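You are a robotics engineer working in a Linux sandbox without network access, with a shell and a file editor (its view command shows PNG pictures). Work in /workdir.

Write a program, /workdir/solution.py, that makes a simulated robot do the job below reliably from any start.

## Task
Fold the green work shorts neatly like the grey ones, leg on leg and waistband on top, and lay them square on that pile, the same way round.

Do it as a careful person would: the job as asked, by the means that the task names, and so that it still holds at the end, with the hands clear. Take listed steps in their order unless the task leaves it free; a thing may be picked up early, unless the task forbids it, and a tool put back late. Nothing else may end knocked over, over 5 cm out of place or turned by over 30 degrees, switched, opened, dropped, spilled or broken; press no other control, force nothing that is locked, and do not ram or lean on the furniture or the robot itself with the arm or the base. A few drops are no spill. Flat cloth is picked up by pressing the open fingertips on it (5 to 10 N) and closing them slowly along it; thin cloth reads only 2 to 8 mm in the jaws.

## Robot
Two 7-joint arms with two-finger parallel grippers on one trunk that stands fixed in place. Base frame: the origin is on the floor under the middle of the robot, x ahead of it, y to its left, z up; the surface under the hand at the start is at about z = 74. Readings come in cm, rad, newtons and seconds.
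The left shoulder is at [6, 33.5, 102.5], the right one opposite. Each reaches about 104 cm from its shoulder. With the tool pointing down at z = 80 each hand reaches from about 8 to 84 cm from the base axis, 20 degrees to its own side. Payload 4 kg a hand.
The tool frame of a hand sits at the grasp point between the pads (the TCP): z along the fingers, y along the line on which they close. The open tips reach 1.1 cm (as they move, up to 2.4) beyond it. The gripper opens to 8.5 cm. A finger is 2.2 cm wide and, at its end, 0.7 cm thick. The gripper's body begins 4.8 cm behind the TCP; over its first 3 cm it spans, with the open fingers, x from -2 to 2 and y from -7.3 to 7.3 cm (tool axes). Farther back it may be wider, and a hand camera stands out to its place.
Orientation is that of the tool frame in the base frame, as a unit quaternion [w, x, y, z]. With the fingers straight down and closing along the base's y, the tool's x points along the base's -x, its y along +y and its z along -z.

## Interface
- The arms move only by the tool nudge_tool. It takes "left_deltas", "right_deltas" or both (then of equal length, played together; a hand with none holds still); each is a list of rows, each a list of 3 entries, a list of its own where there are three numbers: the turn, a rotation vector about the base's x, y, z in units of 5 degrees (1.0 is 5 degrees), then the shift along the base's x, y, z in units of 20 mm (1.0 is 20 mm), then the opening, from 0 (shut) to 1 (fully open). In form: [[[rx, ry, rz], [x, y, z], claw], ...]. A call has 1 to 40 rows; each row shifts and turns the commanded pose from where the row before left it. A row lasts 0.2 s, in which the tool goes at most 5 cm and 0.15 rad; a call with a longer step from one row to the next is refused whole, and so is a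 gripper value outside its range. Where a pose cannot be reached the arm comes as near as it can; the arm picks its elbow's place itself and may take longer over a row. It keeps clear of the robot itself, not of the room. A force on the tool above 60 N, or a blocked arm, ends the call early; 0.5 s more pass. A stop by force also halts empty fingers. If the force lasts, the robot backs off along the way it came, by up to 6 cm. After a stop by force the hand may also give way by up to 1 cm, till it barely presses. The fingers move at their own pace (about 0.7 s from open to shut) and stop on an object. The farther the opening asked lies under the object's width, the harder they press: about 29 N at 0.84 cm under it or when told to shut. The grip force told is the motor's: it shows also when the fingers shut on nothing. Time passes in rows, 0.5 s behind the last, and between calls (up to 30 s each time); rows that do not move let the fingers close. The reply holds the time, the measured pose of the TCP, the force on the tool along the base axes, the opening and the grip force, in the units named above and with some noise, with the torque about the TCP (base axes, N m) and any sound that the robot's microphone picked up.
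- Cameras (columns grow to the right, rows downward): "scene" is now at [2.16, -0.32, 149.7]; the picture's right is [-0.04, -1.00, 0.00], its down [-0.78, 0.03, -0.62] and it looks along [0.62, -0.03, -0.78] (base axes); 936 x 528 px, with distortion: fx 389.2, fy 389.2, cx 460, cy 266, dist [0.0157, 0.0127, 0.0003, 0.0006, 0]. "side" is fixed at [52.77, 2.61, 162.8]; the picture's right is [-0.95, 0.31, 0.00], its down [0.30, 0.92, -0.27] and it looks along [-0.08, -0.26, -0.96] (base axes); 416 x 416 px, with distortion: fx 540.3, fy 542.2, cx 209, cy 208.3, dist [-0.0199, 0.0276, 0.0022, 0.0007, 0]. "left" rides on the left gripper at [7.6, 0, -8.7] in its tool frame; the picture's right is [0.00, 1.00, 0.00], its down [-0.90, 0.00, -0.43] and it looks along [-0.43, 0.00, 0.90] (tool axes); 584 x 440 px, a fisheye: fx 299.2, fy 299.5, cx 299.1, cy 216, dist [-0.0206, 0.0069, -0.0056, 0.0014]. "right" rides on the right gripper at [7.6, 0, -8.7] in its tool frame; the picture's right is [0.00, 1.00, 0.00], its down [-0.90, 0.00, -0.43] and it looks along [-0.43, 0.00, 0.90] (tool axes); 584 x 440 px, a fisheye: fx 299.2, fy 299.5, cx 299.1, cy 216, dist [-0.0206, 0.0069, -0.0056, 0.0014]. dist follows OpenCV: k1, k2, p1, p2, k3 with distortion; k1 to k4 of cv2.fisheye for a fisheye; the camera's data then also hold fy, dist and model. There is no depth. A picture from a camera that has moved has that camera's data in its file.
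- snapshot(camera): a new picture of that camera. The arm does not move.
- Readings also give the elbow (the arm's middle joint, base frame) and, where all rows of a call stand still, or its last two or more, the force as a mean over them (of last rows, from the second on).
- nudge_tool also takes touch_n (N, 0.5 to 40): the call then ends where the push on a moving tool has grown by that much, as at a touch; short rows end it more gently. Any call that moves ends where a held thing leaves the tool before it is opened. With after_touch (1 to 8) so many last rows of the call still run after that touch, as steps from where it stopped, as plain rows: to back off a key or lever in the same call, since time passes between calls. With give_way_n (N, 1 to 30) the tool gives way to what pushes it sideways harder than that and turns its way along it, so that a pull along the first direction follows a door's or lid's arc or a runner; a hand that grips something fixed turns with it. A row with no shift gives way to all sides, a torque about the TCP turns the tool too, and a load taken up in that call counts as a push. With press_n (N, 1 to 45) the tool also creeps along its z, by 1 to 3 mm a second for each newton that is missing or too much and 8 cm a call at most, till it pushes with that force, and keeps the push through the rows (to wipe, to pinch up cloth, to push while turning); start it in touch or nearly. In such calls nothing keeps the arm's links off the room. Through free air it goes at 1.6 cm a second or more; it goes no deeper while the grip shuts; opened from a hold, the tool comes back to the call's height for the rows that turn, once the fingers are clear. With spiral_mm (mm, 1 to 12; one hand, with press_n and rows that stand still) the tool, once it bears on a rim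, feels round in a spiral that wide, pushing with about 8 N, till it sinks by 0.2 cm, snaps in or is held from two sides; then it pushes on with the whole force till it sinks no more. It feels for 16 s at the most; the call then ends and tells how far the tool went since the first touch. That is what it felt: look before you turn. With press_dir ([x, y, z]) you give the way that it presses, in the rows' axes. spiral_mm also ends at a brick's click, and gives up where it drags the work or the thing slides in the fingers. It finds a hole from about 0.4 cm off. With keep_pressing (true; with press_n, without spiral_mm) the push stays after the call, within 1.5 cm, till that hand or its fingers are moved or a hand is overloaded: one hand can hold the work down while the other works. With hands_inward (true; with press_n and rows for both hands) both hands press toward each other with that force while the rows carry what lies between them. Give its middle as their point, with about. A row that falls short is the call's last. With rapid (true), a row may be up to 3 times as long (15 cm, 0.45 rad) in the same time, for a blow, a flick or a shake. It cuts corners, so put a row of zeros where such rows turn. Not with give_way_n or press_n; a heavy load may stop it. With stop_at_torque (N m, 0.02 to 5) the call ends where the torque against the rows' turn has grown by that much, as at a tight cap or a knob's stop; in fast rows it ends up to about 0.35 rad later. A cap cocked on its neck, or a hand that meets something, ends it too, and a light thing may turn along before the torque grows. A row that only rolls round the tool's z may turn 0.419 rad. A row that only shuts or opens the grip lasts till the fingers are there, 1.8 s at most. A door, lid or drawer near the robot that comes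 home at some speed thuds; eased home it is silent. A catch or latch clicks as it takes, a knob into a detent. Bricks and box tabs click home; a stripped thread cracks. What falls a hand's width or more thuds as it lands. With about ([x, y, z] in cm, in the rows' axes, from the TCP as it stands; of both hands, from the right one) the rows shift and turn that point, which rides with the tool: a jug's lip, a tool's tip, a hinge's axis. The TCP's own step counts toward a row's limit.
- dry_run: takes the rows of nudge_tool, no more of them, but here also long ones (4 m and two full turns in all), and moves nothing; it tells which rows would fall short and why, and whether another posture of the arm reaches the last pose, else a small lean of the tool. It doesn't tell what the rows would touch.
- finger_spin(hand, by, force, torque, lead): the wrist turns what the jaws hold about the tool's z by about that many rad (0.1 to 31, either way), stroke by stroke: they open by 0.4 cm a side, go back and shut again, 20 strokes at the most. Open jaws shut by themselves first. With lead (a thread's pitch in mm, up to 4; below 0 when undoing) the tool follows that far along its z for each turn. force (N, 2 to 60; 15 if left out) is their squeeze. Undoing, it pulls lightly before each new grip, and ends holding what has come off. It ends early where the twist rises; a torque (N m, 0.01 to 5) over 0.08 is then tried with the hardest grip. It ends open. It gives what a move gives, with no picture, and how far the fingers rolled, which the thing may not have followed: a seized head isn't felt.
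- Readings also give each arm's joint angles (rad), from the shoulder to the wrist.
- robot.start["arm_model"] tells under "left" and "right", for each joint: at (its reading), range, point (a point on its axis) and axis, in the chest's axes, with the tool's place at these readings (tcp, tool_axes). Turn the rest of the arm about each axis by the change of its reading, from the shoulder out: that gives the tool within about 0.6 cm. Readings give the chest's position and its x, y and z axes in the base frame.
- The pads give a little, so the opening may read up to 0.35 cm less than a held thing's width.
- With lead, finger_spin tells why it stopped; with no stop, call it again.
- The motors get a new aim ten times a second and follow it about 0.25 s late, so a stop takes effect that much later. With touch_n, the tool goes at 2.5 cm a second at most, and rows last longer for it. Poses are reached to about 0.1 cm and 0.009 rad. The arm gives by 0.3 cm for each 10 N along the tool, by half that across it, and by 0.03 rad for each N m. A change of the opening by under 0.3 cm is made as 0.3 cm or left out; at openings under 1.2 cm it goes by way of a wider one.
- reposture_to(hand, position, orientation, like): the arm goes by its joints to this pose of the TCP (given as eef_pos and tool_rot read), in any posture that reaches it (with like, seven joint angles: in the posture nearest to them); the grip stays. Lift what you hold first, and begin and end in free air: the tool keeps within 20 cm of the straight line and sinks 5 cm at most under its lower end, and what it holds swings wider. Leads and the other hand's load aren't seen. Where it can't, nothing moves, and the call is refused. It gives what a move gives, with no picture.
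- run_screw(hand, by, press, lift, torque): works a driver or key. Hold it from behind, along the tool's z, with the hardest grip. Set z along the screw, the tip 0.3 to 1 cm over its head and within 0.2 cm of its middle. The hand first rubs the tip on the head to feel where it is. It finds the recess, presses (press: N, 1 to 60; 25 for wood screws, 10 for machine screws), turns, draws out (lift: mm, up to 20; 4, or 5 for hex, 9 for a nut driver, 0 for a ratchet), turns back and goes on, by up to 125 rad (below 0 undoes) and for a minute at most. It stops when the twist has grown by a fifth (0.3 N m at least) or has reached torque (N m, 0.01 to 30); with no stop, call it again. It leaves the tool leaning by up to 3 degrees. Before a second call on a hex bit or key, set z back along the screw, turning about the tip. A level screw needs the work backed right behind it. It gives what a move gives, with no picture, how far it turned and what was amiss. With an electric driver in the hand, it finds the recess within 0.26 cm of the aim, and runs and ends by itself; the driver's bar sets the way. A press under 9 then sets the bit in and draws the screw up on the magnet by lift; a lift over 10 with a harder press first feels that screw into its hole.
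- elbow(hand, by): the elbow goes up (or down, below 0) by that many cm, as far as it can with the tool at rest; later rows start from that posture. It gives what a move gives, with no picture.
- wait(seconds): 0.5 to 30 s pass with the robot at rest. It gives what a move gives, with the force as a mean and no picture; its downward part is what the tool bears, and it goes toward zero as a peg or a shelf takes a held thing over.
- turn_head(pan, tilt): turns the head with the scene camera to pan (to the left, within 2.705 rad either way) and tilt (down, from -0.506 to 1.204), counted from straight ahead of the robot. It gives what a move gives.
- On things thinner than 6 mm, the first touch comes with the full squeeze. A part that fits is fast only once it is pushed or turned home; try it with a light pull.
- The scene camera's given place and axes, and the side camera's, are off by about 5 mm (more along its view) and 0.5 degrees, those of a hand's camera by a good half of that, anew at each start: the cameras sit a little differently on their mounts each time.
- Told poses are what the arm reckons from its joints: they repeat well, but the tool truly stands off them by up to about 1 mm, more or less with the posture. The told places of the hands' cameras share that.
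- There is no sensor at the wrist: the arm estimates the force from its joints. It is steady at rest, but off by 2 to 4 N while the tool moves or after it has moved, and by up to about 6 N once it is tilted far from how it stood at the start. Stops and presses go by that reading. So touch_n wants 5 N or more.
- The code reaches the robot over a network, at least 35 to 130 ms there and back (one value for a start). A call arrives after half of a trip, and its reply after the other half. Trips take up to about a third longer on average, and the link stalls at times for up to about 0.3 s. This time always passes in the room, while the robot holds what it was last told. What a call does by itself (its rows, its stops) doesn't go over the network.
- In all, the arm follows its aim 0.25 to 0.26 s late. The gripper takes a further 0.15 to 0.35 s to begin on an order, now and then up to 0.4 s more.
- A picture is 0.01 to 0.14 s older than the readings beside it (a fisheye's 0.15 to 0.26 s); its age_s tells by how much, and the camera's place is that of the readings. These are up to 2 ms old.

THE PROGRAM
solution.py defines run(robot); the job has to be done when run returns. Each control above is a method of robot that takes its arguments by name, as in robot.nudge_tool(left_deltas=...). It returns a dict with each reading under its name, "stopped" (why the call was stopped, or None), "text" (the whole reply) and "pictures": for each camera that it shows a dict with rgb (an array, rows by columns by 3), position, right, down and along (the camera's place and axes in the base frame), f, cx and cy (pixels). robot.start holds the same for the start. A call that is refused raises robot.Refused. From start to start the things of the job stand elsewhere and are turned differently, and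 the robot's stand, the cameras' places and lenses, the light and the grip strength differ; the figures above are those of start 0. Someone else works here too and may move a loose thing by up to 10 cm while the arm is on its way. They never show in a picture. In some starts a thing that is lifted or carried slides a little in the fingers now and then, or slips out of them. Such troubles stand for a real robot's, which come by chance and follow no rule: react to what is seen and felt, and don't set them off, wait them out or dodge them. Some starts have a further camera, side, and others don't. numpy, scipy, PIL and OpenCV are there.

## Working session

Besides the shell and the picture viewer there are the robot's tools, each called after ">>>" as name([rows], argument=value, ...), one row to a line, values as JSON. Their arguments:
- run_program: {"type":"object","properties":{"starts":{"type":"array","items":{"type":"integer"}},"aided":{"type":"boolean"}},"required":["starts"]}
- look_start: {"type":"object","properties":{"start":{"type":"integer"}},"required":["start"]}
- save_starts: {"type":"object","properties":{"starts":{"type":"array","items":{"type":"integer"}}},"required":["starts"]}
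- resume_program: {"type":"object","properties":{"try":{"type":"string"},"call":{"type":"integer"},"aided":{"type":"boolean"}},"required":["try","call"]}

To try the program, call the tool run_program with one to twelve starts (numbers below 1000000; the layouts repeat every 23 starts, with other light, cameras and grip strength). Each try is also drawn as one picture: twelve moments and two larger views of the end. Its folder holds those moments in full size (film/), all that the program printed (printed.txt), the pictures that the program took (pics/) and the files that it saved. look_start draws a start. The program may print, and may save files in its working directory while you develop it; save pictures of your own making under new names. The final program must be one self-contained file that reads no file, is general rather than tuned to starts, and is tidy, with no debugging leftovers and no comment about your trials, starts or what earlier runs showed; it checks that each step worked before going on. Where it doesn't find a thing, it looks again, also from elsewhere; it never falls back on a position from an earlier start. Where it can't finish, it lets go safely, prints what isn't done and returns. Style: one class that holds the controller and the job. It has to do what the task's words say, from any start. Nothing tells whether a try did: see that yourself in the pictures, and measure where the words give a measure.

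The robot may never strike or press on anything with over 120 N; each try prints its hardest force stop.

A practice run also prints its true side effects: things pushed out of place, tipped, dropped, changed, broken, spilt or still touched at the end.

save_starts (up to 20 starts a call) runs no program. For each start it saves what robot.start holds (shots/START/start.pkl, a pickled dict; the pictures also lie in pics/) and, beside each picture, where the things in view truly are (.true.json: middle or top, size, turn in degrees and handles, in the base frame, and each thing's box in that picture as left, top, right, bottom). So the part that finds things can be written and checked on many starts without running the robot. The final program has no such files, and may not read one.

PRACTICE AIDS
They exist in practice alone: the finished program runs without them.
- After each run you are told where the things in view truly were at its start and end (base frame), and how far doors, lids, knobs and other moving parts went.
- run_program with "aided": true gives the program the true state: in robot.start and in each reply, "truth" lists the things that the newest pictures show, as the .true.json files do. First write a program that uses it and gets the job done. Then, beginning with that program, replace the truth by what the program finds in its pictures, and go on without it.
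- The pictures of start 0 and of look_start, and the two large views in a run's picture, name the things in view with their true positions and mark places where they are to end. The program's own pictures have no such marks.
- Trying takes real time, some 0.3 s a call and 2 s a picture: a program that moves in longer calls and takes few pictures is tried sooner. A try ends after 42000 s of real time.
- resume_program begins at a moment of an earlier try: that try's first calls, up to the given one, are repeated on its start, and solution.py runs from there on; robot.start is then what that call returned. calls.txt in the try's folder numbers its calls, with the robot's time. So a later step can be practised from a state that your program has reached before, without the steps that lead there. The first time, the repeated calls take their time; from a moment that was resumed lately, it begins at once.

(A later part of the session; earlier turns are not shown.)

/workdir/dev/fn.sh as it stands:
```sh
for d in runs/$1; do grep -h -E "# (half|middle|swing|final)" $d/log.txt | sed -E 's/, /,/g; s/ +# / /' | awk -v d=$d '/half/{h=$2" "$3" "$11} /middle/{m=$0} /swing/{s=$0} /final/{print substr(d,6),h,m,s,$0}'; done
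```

```bash
cd /workdir && bash dev/fn.sh '07[12]*' && python dev/fin.py '07[12]*' && wc -l dev/src/*.py && cat dev/x2.py
```

```text
071_start19   middle [-30.0,10.0,72.6] [0.0,8.0,37.7]  swing 24 [(25,24.3,1),(19,16.5,1),(8,9.8,1),(2,5,0.7),(0,3.5,-0.3),(0,3,0)]  final [-1.5,0.4] -0.4 27.4 29.0 -3.1 edges [[-2.1,1.1],[-1.2,0.3]] out 0.7 721.0
072_start19   middle [-30.0,10.0,72.6] [0.0,8.0,37.7]  swing 24 [(25,24.3,0),(19,16.5,-0.2),(8,9.8,-0.4),(2,5,-0.4),(0,3,0)]  final [-1.8,0.5] 3.0 27.4 28.9 -4.3 edges [[-1.5,2.0],[-0.9,1.7]] out 0.7 702.7
071_start19/p02 {'top_z': 81.9} pile 26.8 29.8
072_start19/p02 {'top_z': 81.9} pile 26.8 29.8
   90 dev/src/00_head.py
  347 dev/src/10_motion.py
  184 dev/src/20_sight.py
  193 dev/src/30_spread.py
  154 dev/src/40_fold.py
   41 dev/src/90_job.py
 1009 total
def take_middle(self):
    outward=self.leg[1]+90
    points = dict(zip(HANDS, self.out_of(self.leg, [[self.pile["length"] - 1.1, INSET], [self.pile["length"] - 0.4, 25]])))
    poses={h:self.touch_pose(h,points[h],outward-CFG[h][0]*SIDE[h],WIDE,6.,give=0,preferred=CFG[h][1],reverse=99) for h in HANDS}
    self.note("middle", *[np.array([self.wrap(p[3] - outward), np.linalg.norm(p[4:]), self.skeleton(h, p)[1]]) for h, p in poses.items()])
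    self.opening.update(left=WIDE, right=WIDE)
    for hand in reversed(HANDS): self.travel({hand: poses[hand]})
    self.shut_on_cloth({hand: self.raised(pose, -5) for hand, pose in poses.items()}, 8.0)
    self.held = {hand: 90 * (SIDE[hand] - 1)+CFG[hand][2]*SIDE[hand] for hand, pose in poses.items()}
    return self.lay_on_pile
Dev.take_middle=take_middle
def descent(self,span):
    pile=self.pile['frame']; s=CFG['slant']; end=self.out_of(pile,[4.2,-INSET-1.4-0.02*self.wrap(self.held['left'])])
    st=[]
    for w,h,k in CFG['path']:
        left=end+w*self.unit(pile[1]+s); right=left+span*self.unit(pile[1]-91.5+k*s)
        st.append({'left':np.array([*left,PILE+h]),'right':np.array([*right,PILE+h])})
    self.note('swing',s,CFG['path'])
    return st
Dev.descent=descent
```

```bash
cd /workdir && cat dev/src/00_head.py dev/src/10_motion.py
```

```text
"""Fold the green shorts like the grey ones and lay them square on their pile.

Lengths are in cm and angles in degrees, in the robot's base frame unless a name says otherwise.
"""
import collections
import contextlib
import itertools

import cv2
import numpy as np
from scipy.ndimage import map_coordinates
from scipy.optimize import least_squares
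from scipy.spatial import cKDTree
from scipy.spatial.transform import Rotation

HANDS = ("left", "right")
OTHER = {"left": "right", "right": "left"}
SIDE = {"left": 1, "right": -1}
SHOULDER = {"left": np.array([6.0, 33.5, 102.5]), "right": np.array([6.0, -33.5, 102.5])}
UPPER_ARM, FOREARM = 42.0, 31.4
ARM = 72.7                      # longest way from shoulder to wrist that is used
WRIST_TO_TIP = 33.35            # wrist centre to the shut fingertips
TCP_TO_TIP = 2.4
JAW = 8.5                       # widest opening
TABLE = 74.0                    # height of the table top
PILE = 77.2                     # height of the top of the pile
TRANSIT = 88.0                  # fingertips at this height pass over everything on the tables
SEAM = 44.0                     # span of hands that hold a side seam straight
WIDE = 8.0                      # opening from which a pinch gathers both legs
INSET = 2.3                     # way from the centre fold to the left hand's pinch
CELL = 0.2                      # grid of the close top views
VIEW_CELL = 0.5                 # grid of the views of the whole table and of hanging cloth

# One leg of the shorts as (way down from the waist, way out from the centre seam).
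LEG = np.array([[0, 0], [0, 18.3], [4, 18.6], [14, 23.6], [26, 27.6], [34, 28.8], [45.5, 29.6], [45.5, 5], [30, 0]])
CORNER = {"left": LEG[1], "right": LEG[6]}      # the ends of the side seam, by the hand that takes them
LANDING = [[15, 23], [29, -21]]                 # where those of the lower leg come to lie, from the crease


class ShortsFolder:
    """Controller and job.

    A pose is [x, y, z, heading, lean x, lean y]: the place of the shut fingertips, the direction
    in which the hand's camera stands out (the jaws close across it) and the way the fingers lean.
    A frame is (origin, yaw). A shape is the top view of a piece of cloth (see shape_of).
    """

    def __init__(self, robot):
        self.robot = robot
        self.reading = robot.start
        self.heading = {hand: self.away(hand, self.reading[hand + "_eef_pos"])
                        - side * np.degrees(self.reading[hand + "_joint angles"][6]) for hand, side in SIDE.items()}
        self.opening = {hand: JAW for hand in HANDS}
        self.held = {}              # direction of the cloth in each hand's jaws from its heading; newest grip last
        self.table = None           # frame at the table's near left corner
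        self.table_width = None
        self.pile = None            # measures of the pile (see measure_parcel)
        self.work = None            # frame on the free part of the table, square to it
        self.crease = None          # frame at the middle of the line on which leg is to be folded onto leg
        self.leg = None             # frame at the middle of the waist, with the first axis down the legs
        self.gaze = None
        self.tries = collections.Counter()      # how often each step has been begun

    # ---------------------------------------------------------------- geometry

    @staticmethod
    def unit(angle):
        return np.array([np.cos(np.radians(angle)), np.sin(np.radians(angle))])

    @staticmethod
    def bearing(vector):
        return float(np.degrees(np.arctan2(vector[1], vector[0])))

    @staticmethod
    def wrap(angle, about=0.0):
        return (angle - about + 180) % 360 - 180 + about

    def out_of(self, frame, points):
        """Base coordinates of points given in a frame."""
        origin, yaw = frame
        return origin + np.asarray(points, float) @ np.array([self.unit(yaw), self.unit(yaw + 90)])

    def into(self, frame, points):
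        """A frame's coordinates of points given in the base frame."""
        origin, yaw = frame
        return (np.asarray(points, float)[..., :2] - origin) @ np.array([self.unit(yaw), self.unit(yaw + 90)]).T

    def spot(self, frame, ahead, aside, height):
        return np.array([*self.out_of(frame, [ahead, aside]), height])

    # ------------------------------------------------------------------ motion

    @staticmethod
    def tilt_of(pose):
        return Rotation.from_rotvec(np.radians([pose[5], -pose[4], 0]))

    def turn_of(self, pose):
        return self.tilt_of(pose) * Rotation.from_euler("xz", [180, pose[3]], degrees=True)

    def axis_of(self, pose):
        return self.tilt_of(pose).apply([0, 0, -1])

    def pose_now(self, hand):
        w, x, y, z = self.reading[hand + "_tool_rot"]
        turn = Rotation.from_quat([x, y, z, w])
        axis = turn.apply([0, 0, 1])
        lean = np.degrees(np.arccos(np.clip(-axis[2], -1, 1))) * self.unit(self.bearing(axis))
        pose = np.array([*(self.reading[hand + "_eef_pos"] + TCP_TO_TIP * axis), 0, *lean])
        pose[3] = self.wrap(self.bearing((self.tilt_of(pose).inv() * turn).apply([1, 0, 0])), self.heading[hand])
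        return pose

    def away(self, hand, point):
        """Direction from a hand's shoulder to a point."""
        return self.bearing(np.asarray(point)[:2] - SHOULDER[hand][:2])

    @staticmethod
    def strain(hand, point, axes):
        """How awkward it is for an arm to have its fingertips at a point, for each direction of the fingers."""
        wrists = np.asarray(point) - WRIST_TO_TIP * axes - SHOULDER[hand]
        span = np.linalg.norm(wrists, axis=1)
        at_wrist, at_shoulder = (np.arccos(np.clip((span ** 2 + near ** 2 - far ** 2) / (2 * span * near), -1, 1))
                                 for near, far in ((FOREARM, UPPER_ARM), (UPPER_ARM, FOREARM)))
        bend = np.degrees(np.arccos(np.clip((axes * wrists).sum(1) / span, -1, 1)) - at_wrist)
        steep = np.degrees(np.arcsin(wrists[:, 2] / span) + at_shoulder) - 78       # the elbow would flip over the shoulder
        cost = 4 * steep.clip(0) + 8 * (span - ARM + 1.9).clip(0) + 2 * (15 - bend).clip(0)
        return np.where((span > ARM) | (span < 27) | (bend > 83) | (bend < 6), np.inf, cost)

    def least_lean(self, hand, point, direction, preferred=0.0):
        """The lean toward a direction, nearest to the preferred one, that reaches a point; or None."""
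        leans = np.arange(-60.0, 100.0)
        axes = np.column_stack([np.outer(np.sin(np.radians(leans)), self.unit(direction)), -np.cos(np.radians(leans))])
        cost = abs(leans - preferred) + self.strain(hand, point, axes)
        return leans[cost.argmin()] if cost.min() < np.inf else None

    def in_reach(self, hand, point, most=85.0):
        lean = self.least_lean(hand, point, self.away(hand, point))
        return lean is not None and lean <= most

    def pose_at(self, hand, point, heading, preferred=0.0):
        """The most upright pose in reach at a point."""
        direction = self.away(hand, point)
        lean = self.least_lean(hand, point, direction, preferred)
        if lean is None:
            raise RuntimeError(f"the {hand} hand cannot reach {np.round(point).tolist()}")
        return np.array([*point, heading, *(lean * self.unit(direction))])

    def pose_on(self, hand, point, heading, give=90.0, preferred=0.0, reverse=0.0):
        """A pose with both fingertips level at a point, near a heading or (at a cost) its reverse: as
        far points need a lean, and that only goes across the jaws, the heading may give way."""
        direction, options = self.away(hand, point), []
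        for change, flip in itertools.product(np.arange(-give, give + 1, 5.0), (0, 1)):
            turned = self.wrap(heading + change + 180 * flip, direction)
            lean = self.least_lean(hand, point, turned, preferred) if abs(turned - direction) < 110 else None
            if lean is not None and -35 <= lean <= 58:
                pose = np.array([*point, turned, *(lean * self.unit(turned))])
                pose[2] += 1.1 * abs(np.sin(np.radians(lean)))
                if self.clear_of_room(pose):
                    options.append((abs(lean - preferred) + 0.7 * abs(change) + 0.02 * abs(turned - direction) + reverse * flip, pose))
        if not options:
            raise RuntimeError(f"the {hand} hand cannot get at {np.round(point).tolist()}")
        return min(options, key=lambda option: option[0])[1]

    def skeleton(self, hand, pose):
        """Points along the middle of an arm with its elbow up, and how far its wrist is bent down or aside."""
        shoulder, axis = SHOULDER[hand], self.axis_of(pose)
        wrist = pose[:3] - WRIST_TO_TIP * axis
        span = np.linalg.norm(wrist - shoulder)
        pitch = (np.arcsin((wrist[2] - shoulder[2]) / span)
                 + np.arccos(min(1, (span ** 2 + UPPER_ARM ** 2 - FOREARM ** 2) / (2 * span * UPPER_ARM))))
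        elbow = shoulder + UPPER_ARM * np.array([*np.cos(pitch) * self.unit(self.away(hand, wrist)), np.sin(pitch)])
        forearm = (wrist - elbow) / FOREARM
        bent_up = axis[2] > forearm[2] and abs(self.wrap(self.bearing(axis) - self.bearing(forearm))) < 25
        return (np.vstack([np.linspace(a, b, 12) for a, b in ((shoulder, elbow), (elbow, wrist), (wrist, pose[:3]))]),
                np.degrees(np.arccos(min(1, axis @ forearm))) * (-1 if bent_up else 1))

    def roomiest(self, options):
        """Of poses for each hand, given as (cost, pose), the pair that best keeps the arms apart
        and the wrists bent: a straight wrist makes the elbow swing."""
        def cost(pair):
            (left_cost, left_arm, _), (right_cost, right_arm, _) = pair
            return left_cost + right_cost + 40 * max(0, 15.5 - np.linalg.norm(left_arm[:, None] - right_arm, axis=2).min())

        rated = [[(own + 0.5 * np.linalg.norm(pose[4:]) + 5 * max(0, 34 - bend), arm, pose)
                  for own, pose in options[hand] for arm, bend in [self.skeleton(hand, pose)]] for hand in HANDS]
        return {hand: pose for hand, (*_, pose) in zip(HANDS, min(itertools.product(*rated), key=cost))}

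    def clear_of_room(self, pose):
        """Whether the hand stays off the wall on the right and off the higher, crowded table on the left."""
        body = [[x, y, z] for x, half, depths in ((2, 7.3, (-7, -10)), (-2, 7.3, (-7, -10)), (10, 4.5, (-10, -13)),
                                                 (-4.5, 4.5, (-12, -20)), (0, 5, (0,)))
                for y in (-half, half) for z in depths]
        points = pose[:3] + self.turn_of(pose).apply(body)
        aside = self.into(self.table, points)[:, 1]
        return bool(((aside < 0) | (points[:, 2] > TRANSIT - 1)).all() and aside.min() > -self.table_width)

    def nudge(self, rows, **options):
        try:
            self.reading = self.robot.nudge_tool(**{hand + "_deltas": part for hand, part in rows.items()}, **options)
        except self.robot.Refused as refusal:
            raise RuntimeError(f"a move was refused: {refusal}") from None
        for hand in rows:
            self.heading[hand] = self.pose_now(hand)[3]

    def move(self, paths, pace=4.7, rest=0, **options):
        """Take hands through poses, in step with each other, at most so many cm a row."""
        paths = {hand: np.atleast_2d(path) for hand, path in paths.items()}
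        tracks = {hand: [self.pose_now(hand)] for hand in paths}
        for index, stride in enumerate(np.broadcast_to(pace, len(next(iter(paths.values()))))):
            count = 1
            for hand, path in paths.items():
                change = path[index] - tracks[hand][-1]
                lean = np.linalg.norm(change[4:])
                turn = np.radians(np.hypot(abs(change[3]) + 0.5 * lean, lean))
                count = max(count, (np.linalg.norm(change[:3]) + TCP_TO_TIP * np.radians(lean)) / stride, turn / 0.14)
            for hand, path in paths.items():
                tracks[hand] += [self.drawn_in(hand, pose) for pose in np.linspace(tracks[hand][-1], path[index], int(np.ceil(count)) + 1)[1:]]
        tracks = {hand: track + track[-1:] * rest for hand, track in tracks.items()}
        done, length = 0, len(next(iter(tracks.values()))) - 1
        while done < length:
            last = length if length - done <= 40 else done + 20
            self.heading.update({hand: track[last][3] for hand, track in tracks.items()})
            self.nudge({hand: self.rows_of(hand, track[done:last + 1]) for hand, track in tracks.items()}, **options)
            self.check_hold()
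            misses = np.max([np.linalg.norm(np.array(track)[done:last + 1, :3] - self.pose_now(hand)[:3], axis=1)
                             for hand, track in tracks.items()], axis=0)
            if self.reading["stopped"] and "touch_n" in options:
                return
            reached = last if misses[-1] < 1.5 else done + int(misses.argmin())
            if self.reading["stopped"] or reached == done or misses.min() > 5:
                raise RuntimeError(f"a move fell {misses[-1]:.0f} cm short ({self.reading['stopped']})")
            done = reached
            if done < last:
                length += 1
                for hand, track in tracks.items():
                    self.heading[hand] = track[done][3]
                    track[done:done + 1] = np.linspace(self.pose_now(hand), track[done + 1], 3)[:2]

    def drawn_in(self, hand, pose):
        """A pose on the way, moved toward the shoulder if it is out of reach."""
        wrist = pose[:3] - WRIST_TO_TIP * self.axis_of(pose) - SHOULDER[hand]
        return pose - np.r_[wrist * max(0, 1 - ARM / np.linalg.norm(wrist)), 0, 0, 0]

    def rows_of(self, hand, track):
        turns = [self.turn_of(pose) for pose in track]
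        places = [pose[:3] - TCP_TO_TIP * self.axis_of(pose) for pose in track]
        return [[(np.degrees((turns[i + 1] * turns[i].inv()).as_rotvec()) / 5).tolist(),
                 ((places[i + 1] - places[i]) / 2).tolist(), self.opening[hand] / JAW] for i in range(len(track) - 1)]

    def stay(self, hands, rows=1, **options):
        """Rows without motion, in which the jaws go to their opening or the hands press."""
        self.nudge({hand: [[[0, 0, 0], [0, 0, 0], self.opening[hand] / JAW]] * rows for hand in hands}, **options)

    def check_hold(self):
        empty = [hand for hand in self.held if self.reading[hand + "_finger_gap"] < 0.09]
        for hand in empty:
            del self.held[hand]
        if empty:
            raise RuntimeError(f"the {empty[0]} hand has no cloth")

    @staticmethod
    def raised(pose, by):
        return pose + np.array([0, 0, by, 0, 0, 0])

    def travel(self, goals):
        """Take empty hands to poses, rising first where they are low."""
        paths = {}
        for hand, goal in goals.items():
            now = self.pose_now(hand)
            far = np.linalg.norm(goal[:2] - now[:2]) > 12
            paths[hand] = [self.raised(now, max(0, (TRANSIT if far else min(goal[2], TRANSIT)) - now[2])), goal]
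        self.move(paths)

    def release(self, hands, opening=5.0):
        self.opening.update({hand: opening for hand in hands})
        for hand in hands:
            self.held.pop(hand, None)
        self.stay(hands)

    def lift(self, by):
        self.move({hand: self.raised(self.pose_now(hand), by) for hand in self.held})

    def park(self):
        """Put the empty hands beside the place of work, out of the head camera's way."""
        points = {hand: self.spot(self.work, 2, 43 * SIDE[hand], 100) for hand in HANDS if hand not in self.held}
        goals = {hand: self.pose_at(hand, point, self.away(hand, point)) for hand, point in points.items()
                 if np.linalg.norm(self.pose_now(hand)[:3] - point) > 3}
        if goals:
            self.travel(goals)
            self.untwist(goals)

    def untwist(self, hands):
        """Bring arms whose elbow has gone over or round the shoulder back to the plain posture."""
        for hand in hands:
            joints, place = self.reading[hand + "_joint angles"], self.reading[hand + "_eef_pos"]
            if joints[1] < 0 or abs(joints[2]) > 1.7 or abs(joints[4]) > 1.7:
                away = self.away(hand, place)
                first, last = -SIDE[hand] * np.radians([away, self.heading[hand] - away])
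                try:
                    self.reading = self.robot.reposture_to(hand=hand, position=place, orientation=self.reading[hand + "_tool_rot"],
                                                           like=[float(first), 0.3, 0.0, 1.7, 0.0, 1.2, float(last)])
                except self.robot.Refused:
                    pass

    def look(self, name):
        """A camera's picture and data, with a mask of where its own fingers don't block its view."""
        camera = dict(self.robot.snapshot(camera=name)["pictures"][name])
        camera["clear"] = np.ones(camera["rgb"].shape[:2], np.uint8)
        if name in HANDS:
            pose, inner = self.pose_now(name), self.reading[name + "_finger_gap"] / 2 - 0.3
            for spans in (((-1.3, 1.3), (inner, inner + 2.2), (0.2, -4)), ((-1.3, 1.3), (-inner, -inner - 2.2), (0.2, -4)),
                          ((-2, 2), (inner, 7.5), (-4, -7)), ((-2, 2), (-inner, -7.5), (-4, -7)), ((-2, 2), (-8, 8), (-6.5, -9))):
                corners = pose[:3] + self.turn_of(pose).apply(list(itertools.product(*spans)))
                cv2.fillConvexPoly(camera["clear"], cv2.convexHull(np.int32(self.project(camera, corners))), 0)
        return camera

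    def turn_head(self, point):
        if self.gaze is None or np.linalg.norm(self.gaze - point) > 8:
            self.gaze = np.array(point)
            self.reading = self.robot.turn_head(pan=float(np.radians(self.bearing(point))),
                                                tilt=float(min(1.2, np.arctan2(149 - point[2], np.hypot(*point[:2])))))

    def overview(self, height=TABLE + 0.6):
        """The shorts as the head camera sees them."""
        for ahead, aside in ((20, -5), (25, -35), (45, 10)):
            middle = self.spot(self.work, ahead, aside, TABLE)
            self.turn_head(middle)
            shape = self.shape_of(self.look("scene"), "green", middle, 65, height)
            if shape and shape["area"] > 100:
                return shape
        raise RuntimeError("the shorts are not in sight")

    def viewpoint(self, hand, point, heading, distance):
        """The most upright pose from which the hand's camera has a point in plain view."""
        options = []
        for lean in range(-45, 70, 3):
            pose = np.array([0, 0, 0, heading, *(lean * self.unit(self.away(hand, point)))])
            pose[:3] = point - self.turn_of(pose).apply([7.6 - 0.17 * distance, 0, distance - 11.1])
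            strain = self.strain(hand, pose[:3], self.axis_of(pose)[None])[0] if self.clear_of_room(pose) else np.inf
            options.append((abs(lean - 6) + strain, pose))
        cost, pose = min(options, key=lambda option: option[0])
        if cost == np.inf:
            raise RuntimeError(f"the {hand} hand cannot look at {np.round(point).tolist()}")
        return pose

    def inspect(self, hand, colour, point, height, heading=None, radius=34):
        """A piece of cloth as a hand's camera sees it from above."""
        self.travel({hand: self.viewpoint(hand, [*point, height], self.away(hand, point) if heading is None else heading, 37)})
        shape = self.shape_of(self.look(hand), colour, point, radius, height)
        if shape is None and colour == "green":
            raise RuntimeError("the shorts are not where they were")
        return shape

    # ------------------------------------------------------------------- grips

    @staticmethod
    def shortening(opening):
        """How much shorter the fingers are at an opening than when shut."""
        return TCP_TO_TIP + 3.28 - np.sqrt(5.72 ** 2 - (opening / 2 - 0.55) ** 2)

    def ground(self, point):
        """Height of what the fingers would land on at a point."""
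        ahead, aside = self.into(self.pile["frame"], point)
        return PILE if -3 < ahead < self.pile["length"] + 3 and -3 < -aside < self.pile["width"] + 3 else TABLE

    def touch_pose(self, hand, point, heading, opening, height, **limits):
        """The pose in which open fingertips are at a height over the ground at a point."""
        pose = self.pose_on(hand, [*point, self.ground(point) + height], heading, **limits)
        pose[2] += self.shortening(opening) * self.axis_of(pose)[2]
        return pose

    def hover_over(self, pose):
        return self.raised(pose + np.r_[-10 * self.axis_of(pose), 0, 0, 0], 4)

    def shut_on_cloth(self, poses, press=7.0):
        """Press open fingertips down and close them along the cloth."""
        self.move(poses, pace=4)
        self.stay(poses, 3 if max(pose[2] for pose in poses.values()) < PILE else 12, press_n=press, press_dir=[0, 0, -1])
        self.opening.update({hand: 0.0 for hand in poses})
        self.stay(poses, press_n=press, press_dir=[0, 0, -1])

    def pinch_tips(self, tips, opening=5.0, inside=1.6, **limits):
        """Take tips of the cloth, given for each hand as (point, way inward), after a close look."""
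        def pose_for(hand, heading=None, give=90.0):
            point, inward = tips[hand]
            return self.touch_pose(hand, point + inside * self.unit(inward), inward + 180 if heading is None else heading,
                                   opening, 0.7, give=give, **limits)

        self.opening.update({hand: opening for hand in tips})
        unsure = list(tips)
        for _ in range(3):
            self.travel({hand: self.hover_over(pose_for(hand)) for hand in unsure})
            expected = {hand: tips[hand][0] for hand in unsure}
            tips.update({hand: self.tip_of(self.close_view(hand, point, 18), near=point, within=11) for hand, point in expected.items()})
            self.note("tip", *[x for hand in unsure for x in (expected[hand], *tips[hand])])
            unsure = [hand for hand in unsure if np.linalg.norm(tips[hand][0] - expected[hand]) > 3.5]
            if not unsure:
                break
        poses = {hand: pose_for(hand) for hand in tips}
        poses.update({hand: pose_for(hand, self.heading[hand], 30) for hand in tips if abs(poses[hand][3] - self.heading[hand]) > 60})
        self.move({hand: self.raised(pose, 5) for hand, pose in poses.items()})
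        self.shut_on_cloth(poses)
        self.held.update({hand: tips[hand][1] - pose[3] for hand, pose in poses.items()})
        self.check_hold()

    def close_view(self, hand, point, radius):
        """The part of the shorts that a hand's camera sees around a point."""
        shape = self.shape_of(self.look(hand), "green", point, radius, self.ground(point) + 0.6)
        if shape is None:
            raise RuntimeError("the cloth is not where it was")
        return shape

    def holding(self, hand, point, cloth, lean=0.0):
        """A pose at a point in which the cloth runs out of the jaws in a given direction."""
        direction = self.away(hand, point)
        heading = self.wrap(cloth - self.held[hand], self.wrap(self.heading[hand], direction))
        return self.pose_at(hand, point, float(np.clip(heading, direction - 125, direction + 125)), lean)

    def bar(self, frame, ahead, aside, height, span, rise=0.0):
        """Places for both hands, a span apart across a frame, the right one higher by a rise;
        they come back from a given distance ahead as far as their reach needs."""
        half = np.sqrt(span ** 2 - rise ** 2) / 2
        for shortened in np.arange(ahead, ahead - 60, -1.0):
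            points = {hand: self.spot(frame, shortened, aside + side * half, height - side * rise / 2) for hand, side in SIDE.items()}
            if all(self.in_reach(hand, point) for hand, point in points.items()):
                return points
        raise RuntimeError("the hands cannot both reach the place")

    def carry(self, stations, back=0.0, **options):
        """Move what both hands hold through places. The cloth leaves each pair of jaws toward the
        other hand, turned back toward the robot by a given angle."""
        poses = [self.roomiest({hand: [(0, self.holding(hand, points[hand], self.bearing(points[OTHER[hand]] - points[hand]) - side * back, lean))
                                       for lean in range(0, 41, 5)] for hand, side in SIDE.items()}) for points in stations]
        self.move({hand: [pair[hand] for pair in poses] for hand in HANDS}, **options)

    def span(self):
        return float(np.linalg.norm(self.pose_now("left")[:3] - self.pose_now("right")[:3]))
```

```bash
cd /workdir && cat dev/src/20_sight.py dev/src/90_job.py
```

```text
    # ------------------------------------------------------------------- sight

    @staticmethod
    def project(camera, points):
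        """Pixels at which a camera sees points."""
        offset = np.asarray(points, float) - np.asarray(camera["position"])
        x, y, z = (offset @ np.asarray(camera[axis]) for axis in ("right", "down", "along"))
        k = list(camera.get("dist", [0] * 5))
        if camera.get("model") == "fisheye":
            radius = np.maximum(np.hypot(x, y), 1e-9)
            angle = np.arctan2(radius, z)
            scale = angle * np.polyval([*k[3::-1], 1], angle ** 2) / radius
            u, v = x * scale, y * scale
        else:
            a, b = x / np.maximum(z, 1e-3), y / np.maximum(z, 1e-3)
            r2 = np.minimum(a * a + b * b, 9)
            scale = np.polyval([k[4], k[1], k[0], 1], r2)
            u = a * scale + 2 * k[2] * a * b + k[3] * (r2 + 2 * a * a)
            v = b * scale + k[2] * (r2 + 2 * b * b) + 2 * k[3] * a * b
        return np.stack([camera["cx"] + camera["f"] * u, camera["cy"] + camera.get("fy", camera["f"]) * v], -1)

    @staticmethod
    def colours(camera):
        """Masks of table top, green and grey. A camera's colour cast shifts all hues alike, so the
        table's hue is found as the one from which the other two lie at their known distances."""
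        red, green, blue = np.log(cv2.GaussianBlur(camera["rgb"].astype(np.float32), (0, 0), 1.0) + 2).transpose(2, 0, 1)
        tint, cool, lit = red + blue - 2 * green, blue - red, green > np.log(40)
        counts = np.histogram2d(tint[lit], cool[lit], 200, [[-1, 1], [-1, 1]])[0]
        common = np.log1p(cv2.GaussianBlur(counts, (0, 0), 2.0) / 10)
        score = (2 * common + np.roll(common, 25, 0) + np.roll(common, (-11, -21), (0, 1)))[76:99, 48:100]
        best = (np.array(np.unravel_index(score.argmax(), score.shape)) + [76.5, 48.5]) / 100 - 1
        tint, cool = tint - best[0], cool - best[1]
        beige = (abs(tint) < 0.06) & (abs(cool) < 0.08) & lit
        light = green - np.median(green[beige] if beige.any() else green)
        return {"table": beige & (light > -0.45),
                "green": (tint < -0.11) & (tint > -0.55) & (abs(cool) < 0.25) & (green > np.log(22)),
                "grey": (tint > 0.02) & (cool > 0.11) & (light < 0.1)}

    def sample(self, camera, image, points):
        """An image's values at a grid of points in space."""
        pixels = np.clip(self.project(camera, points), -10, 1e4).astype(np.float32)
        return cv2.remap(image.astype(np.float32), pixels[..., 0], pixels[..., 1], cv2.INTER_LINEAR)

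    def top_view(self, camera, image, corner, size, height, cell=CELL):
        """An image resampled on a level plane; rows run along x and columns along y from a corner."""
        steps = np.arange(0, size, cell)
        x, y = np.meshgrid(corner[0] + steps, corner[1] + steps, indexing="ij")
        return self.sample(camera, image, np.dstack([x, y, np.full_like(x, height)])), np.dstack([x, y])

    @staticmethod
    def largest(mask):
        """The largest blob of a mask, with its holes filled, and its outline as (row, column)."""
        mask = cv2.morphologyEx(mask.astype(np.uint8), cv2.MORPH_OPEN, np.ones((3, 3), np.uint8))
        outlines = cv2.findContours(mask, cv2.RETR_EXTERNAL, cv2.CHAIN_APPROX_NONE)[0]
        if not outlines:
            return mask, np.zeros((0, 2))
        outline = max(outlines, key=cv2.contourArea)
        return cv2.drawContours(np.zeros_like(mask), [outline], -1, 1, -1), outline[:, 0, ::-1].astype(float)

    def shape_of(self, camera, colour, centre, radius, height):
        """Top view of the largest thing of a colour on the table around a centre, or None."""
        corner = np.asarray(centre[:2], float) - radius
        view, grid = self.top_view(camera, self.colours(camera)[colour], corner, 2 * radius, height)
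        ahead, aside = self.into(self.table, grid).transpose(2, 0, 1)
        mask, outline = self.largest((view > 0.5) & (ahead > -3) & (aside < 0.5) & (aside > 2.5 - self.table_width))
        if mask.sum() * CELL ** 2 < 6:
            return None
        depth = cv2.distanceTransform(mask, cv2.DIST_L2, 5) - cv2.distanceTransform(1 - mask, cv2.DIST_L2, 5)
        hidden = np.uint8(self.top_view(camera, camera["clear"], corner, 2 * radius, height)[0] < 0.5)
        hidden[[0, -1]] = hidden[:, [0, -1]] = 1
        seen = cv2.dilate(hidden, np.ones((5, 5), np.uint8))[tuple(np.int32(outline).T)] == 0
        if seen.sum() < 10:
            return None
        return {"corner": corner, "cells": grid[mask > 0], "edge": corner + outline[seen] * CELL,
                "cover": grid[(mask | hidden) > 0], "area": mask.sum() * CELL ** 2,
                "depth": cv2.GaussianBlur(np.float64(depth) * CELL, (0, 0), 1.0)}

    @staticmethod
    def depth_in(shape, points):
        """How far points lie inside a shape (below 0: outside)."""
        return map_coordinates(shape["depth"], ((np.atleast_2d(points) - shape["corner"]) / CELL).T, order=1, mode="nearest")

    def tip_of(self, shape, direction=None, near=None, within=np.inf):
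        """A sharp tip of a shape as (point, way inward): the one that stands out in a direction,
        else the one near a point, else the sharpest of all."""
        edge, cells = shape["edge"], shape["cover"]
        around = cKDTree(cells)
        score = -30 * around.query_ball_point(edge, 2.9, return_length=True) * CELL ** 2 / (np.pi * 2.9 ** 2)
        if direction is not None:
            score += edge @ self.unit(direction)
        if near is not None:
            distance = np.linalg.norm(edge - near, axis=1)
            if distance.min() > within:
                raise RuntimeError("the cloth is not where it was")
            score -= np.where(distance > within, np.inf, 0.7 * distance * (direction is None))
        point = edge[score.argmax()]
        return point, self.bearing(cells[around.query_ball_point(point, 3.0)].mean(0) - point)

    def silhouette(self):
        """The hanging shorts as the head camera sees them: cells as (way down from the hands, way
        to the left of their middle), in the upright plane through the hands."""
        hands = [hand for hand in HANDS if hand in self.held]
        tips = np.array([self.pose_now(hand)[:3] for hand in hands])
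        middle = tips.mean(0)
        across = self.bearing(tips[0] - tips[1]) if len(tips) == 2 else self.bearing(middle) + 90
        self.turn_head(middle - [0, 0, 32])
        camera = self.look("scene")
        down, aside = np.meshgrid(np.arange(-4, 80, VIEW_CELL), np.arange(-45, 45, VIEW_CELL), indexing="ij")
        points = middle + np.dstack([aside[..., None] * self.unit(across), -down])
        mask, _ = self.largest(self.sample(camera, self.colours(camera)["green"], points) > 0.5)
        cells = np.column_stack([down[mask > 0], aside[mask > 0]])
        for hand, offset in zip(hands, (tips[:, :2] - middle[:2]) @ self.unit(across)):
            if (np.linalg.norm(cells - [0, offset], axis=1) < 40 / len(hands)).sum() * VIEW_CELL ** 2 < 15:
                del self.held[hand]
                raise RuntimeError(f"the shorts don't hang from the {hand} hand")
        return cells

    def edge_line(self, points, direction):
        """Direction and one point of the straight line along which most of the points lie."""
        if len(points) < 10:
            raise RuntimeError("the folded shorts have no straight edge")
        dx, dy, x, y = cv2.fitLine(np.float32(points), cv2.DIST_HUBER, 0.3, 0.01, 0.01).ravel()
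        return (self.bearing([dx, dy]) - direction + 90) % 180 - 90 + direction, np.array([x, y], float)

    def find_table(self, cameras):
        """Take the frame and width of the table under the green shorts from pictures; tell whether they show them."""
        corner = np.array([0.0, -130.0])
        top, green = np.max([[self.top_view(camera, masks[colour], corner, 240, TABLE, VIEW_CELL)[0] for colour in ("table", "green")]
                             for camera, masks in zip(cameras, map(self.colours, cameras))], axis=0) > 0.5
        solid, heap = (cv2.morphologyEx(np.uint8(mask), cv2.MORPH_OPEN, np.ones((11, 11), np.uint8)) for mask in (top | green, green))
        parts = cv2.connectedComponents(solid)[1]
        part = np.bincount(parts[self.largest(heap)[0] > 0], minlength=1).argmax()
        mask, outline = self.largest(parts == part)
        if part == 0 or mask.sum() * VIEW_CELL ** 2 < 4000:
            return False
        edge = corner + outline * VIEW_CELL
        turns = np.arange(-45, 45, 0.5)
        piles = [sum((np.bincount(np.int32(axis - axis.min())) ** 2).sum() for axis in self.into((0, yaw), edge).T)
                 for yaw in turns]
        yaw = turns[np.argmax(piles)]
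        ahead, aside = self.into((0, yaw), edge).T
        front = ahead < np.percentile(ahead, 3) + 80
        sides = []
        for values, within in ((ahead[front], 25), (-aside[front], 25), (aside, 8)):
            values = values[values < np.percentile(values, 2) + within]
            mode = values.min() + np.convolve(np.bincount(np.int32(values - values.min())), [1, 1]).argmax()
            on_line = values[abs(values - mode) < 2]
            if len(on_line) * VIEW_CELL < 45:
                return False
            sides.append(np.median(on_line))
        self.table = (self.out_of((0, yaw), [sides[0], -sides[1]]), yaw)
        self.table_width = -sides[1] - sides[2]
        return 90 < self.table_width < 110

    def measure_parcel(self, shape, yaw=None):
        """Measures of folded shorts: a frame at the corner where their two folds meet, with the
        first axis toward the waistband, and their length and width. Without a yaw to start from,
        the gap between waistband and hems tells which way round they lie."""
        edge = shape["edge"]
        if yaw is None:
            yaw = min(cv2.minAreaRect(np.float32(edge))[2] + np.arange(4) * 90,
                      key=lambda turn: (edge @ self.unit(turn - 45)).max() - shape["cells"].mean(0) @ self.unit(turn - 45))
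        for _ in range(3):
            ahead, aside = self.into((0, yaw), edge).T
            along, across = (ahead - ahead.min()) / np.ptp(ahead), (aside.max() - aside) / np.ptp(aside)
            side_yaw, side = self.edge_line(edge[(across < 0.25) & (abs(along - 0.5) < 0.36)], yaw)
            fold_yaw, fold = self.edge_line(edge[(along < 0.25) & (abs(across - 0.46) < 0.33)], yaw + 90)
            yaw = (side_yaw + fold_yaw - 90) / 2
        frame = (self.out_of((0, yaw), [fold @ self.unit(yaw), side @ self.unit(yaw + 90)]), self.wrap(yaw))
        ahead, aside = self.into(frame, edge).T
        band = (ahead > 0.7 * ahead.max()) & (aside < -2.5) & (aside > -14)
        return {"frame": frame, "length": float(np.median(ahead[band])) if band.any() else 0.0,
                "width": float(-np.percentile(aside, 2)), "skew": fold_yaw - 90 - side_yaw}

    def fit_leg(self, shape, frame):
        """Fit one leg's outline to a shape, from a first guess of its frame. Gives the frame and,
        for each stretch of the outline, how far inside the shape its points lie."""
        stretches = [np.linspace(a, b, 3 + int(np.linalg.norm(a - b) / 1.5))[1:-1] for a, b in zip(LEG, np.roll(LEG, -1, 0))]
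        points = np.vstack(stretches)
        fit = least_squares(lambda p: self.depth_in(shape, self.out_of((p[:2], p[2]), points)),
                            [*frame[0], frame[1]], loss="soft_l1", f_scale=0.5, x_scale=[1, 1, 2])
        frame = (fit.x[:2], fit.x[2])
        return frame, [self.depth_in(shape, self.out_of(frame, stretch)) for stretch in stretches]

    # --------------------------------------------------------------------- job

    def note(self, *values):
        pass

    def do(self, step):
        return step()

    def recover(self):
        """Go on from whatever the hands still hold."""
        if self.crease is None:
            return self.survey
        empty = [hand for hand in HANDS if hand not in self.held]
        if empty:
            self.release(empty)
        for hand in empty:
            if self.pose_now(hand)[2] < TRANSIT:
                with contextlib.suppress(RuntimeError):
                    self.move({hand: self.hover_over(self.pose_now(hand))})
        return self.take_lowest if self.held else self.take_corner

    def run(self):
        step, setbacks = self.survey, 0
        while step and setbacks < 12 and sum(self.tries.values()) < 100:
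            self.tries[step.__name__] += 1
            try:
                step = self.do(step)
            except RuntimeError as trouble:
                print(f"Setback: {trouble}.")
                step, setbacks = self.recover, setbacks + 1
        if step:
            print("Not done: the green shorts don't lie neatly folded on the pile.")
        for last in ([self.put_down] if self.held else []) + [lambda: self.release(HANDS), self.park]:
            try:
                last()
            except RuntimeError as trouble:
                print(f"While letting go: {trouble}.")


def run(robot):
    ShortsFolder(robot).run()
```

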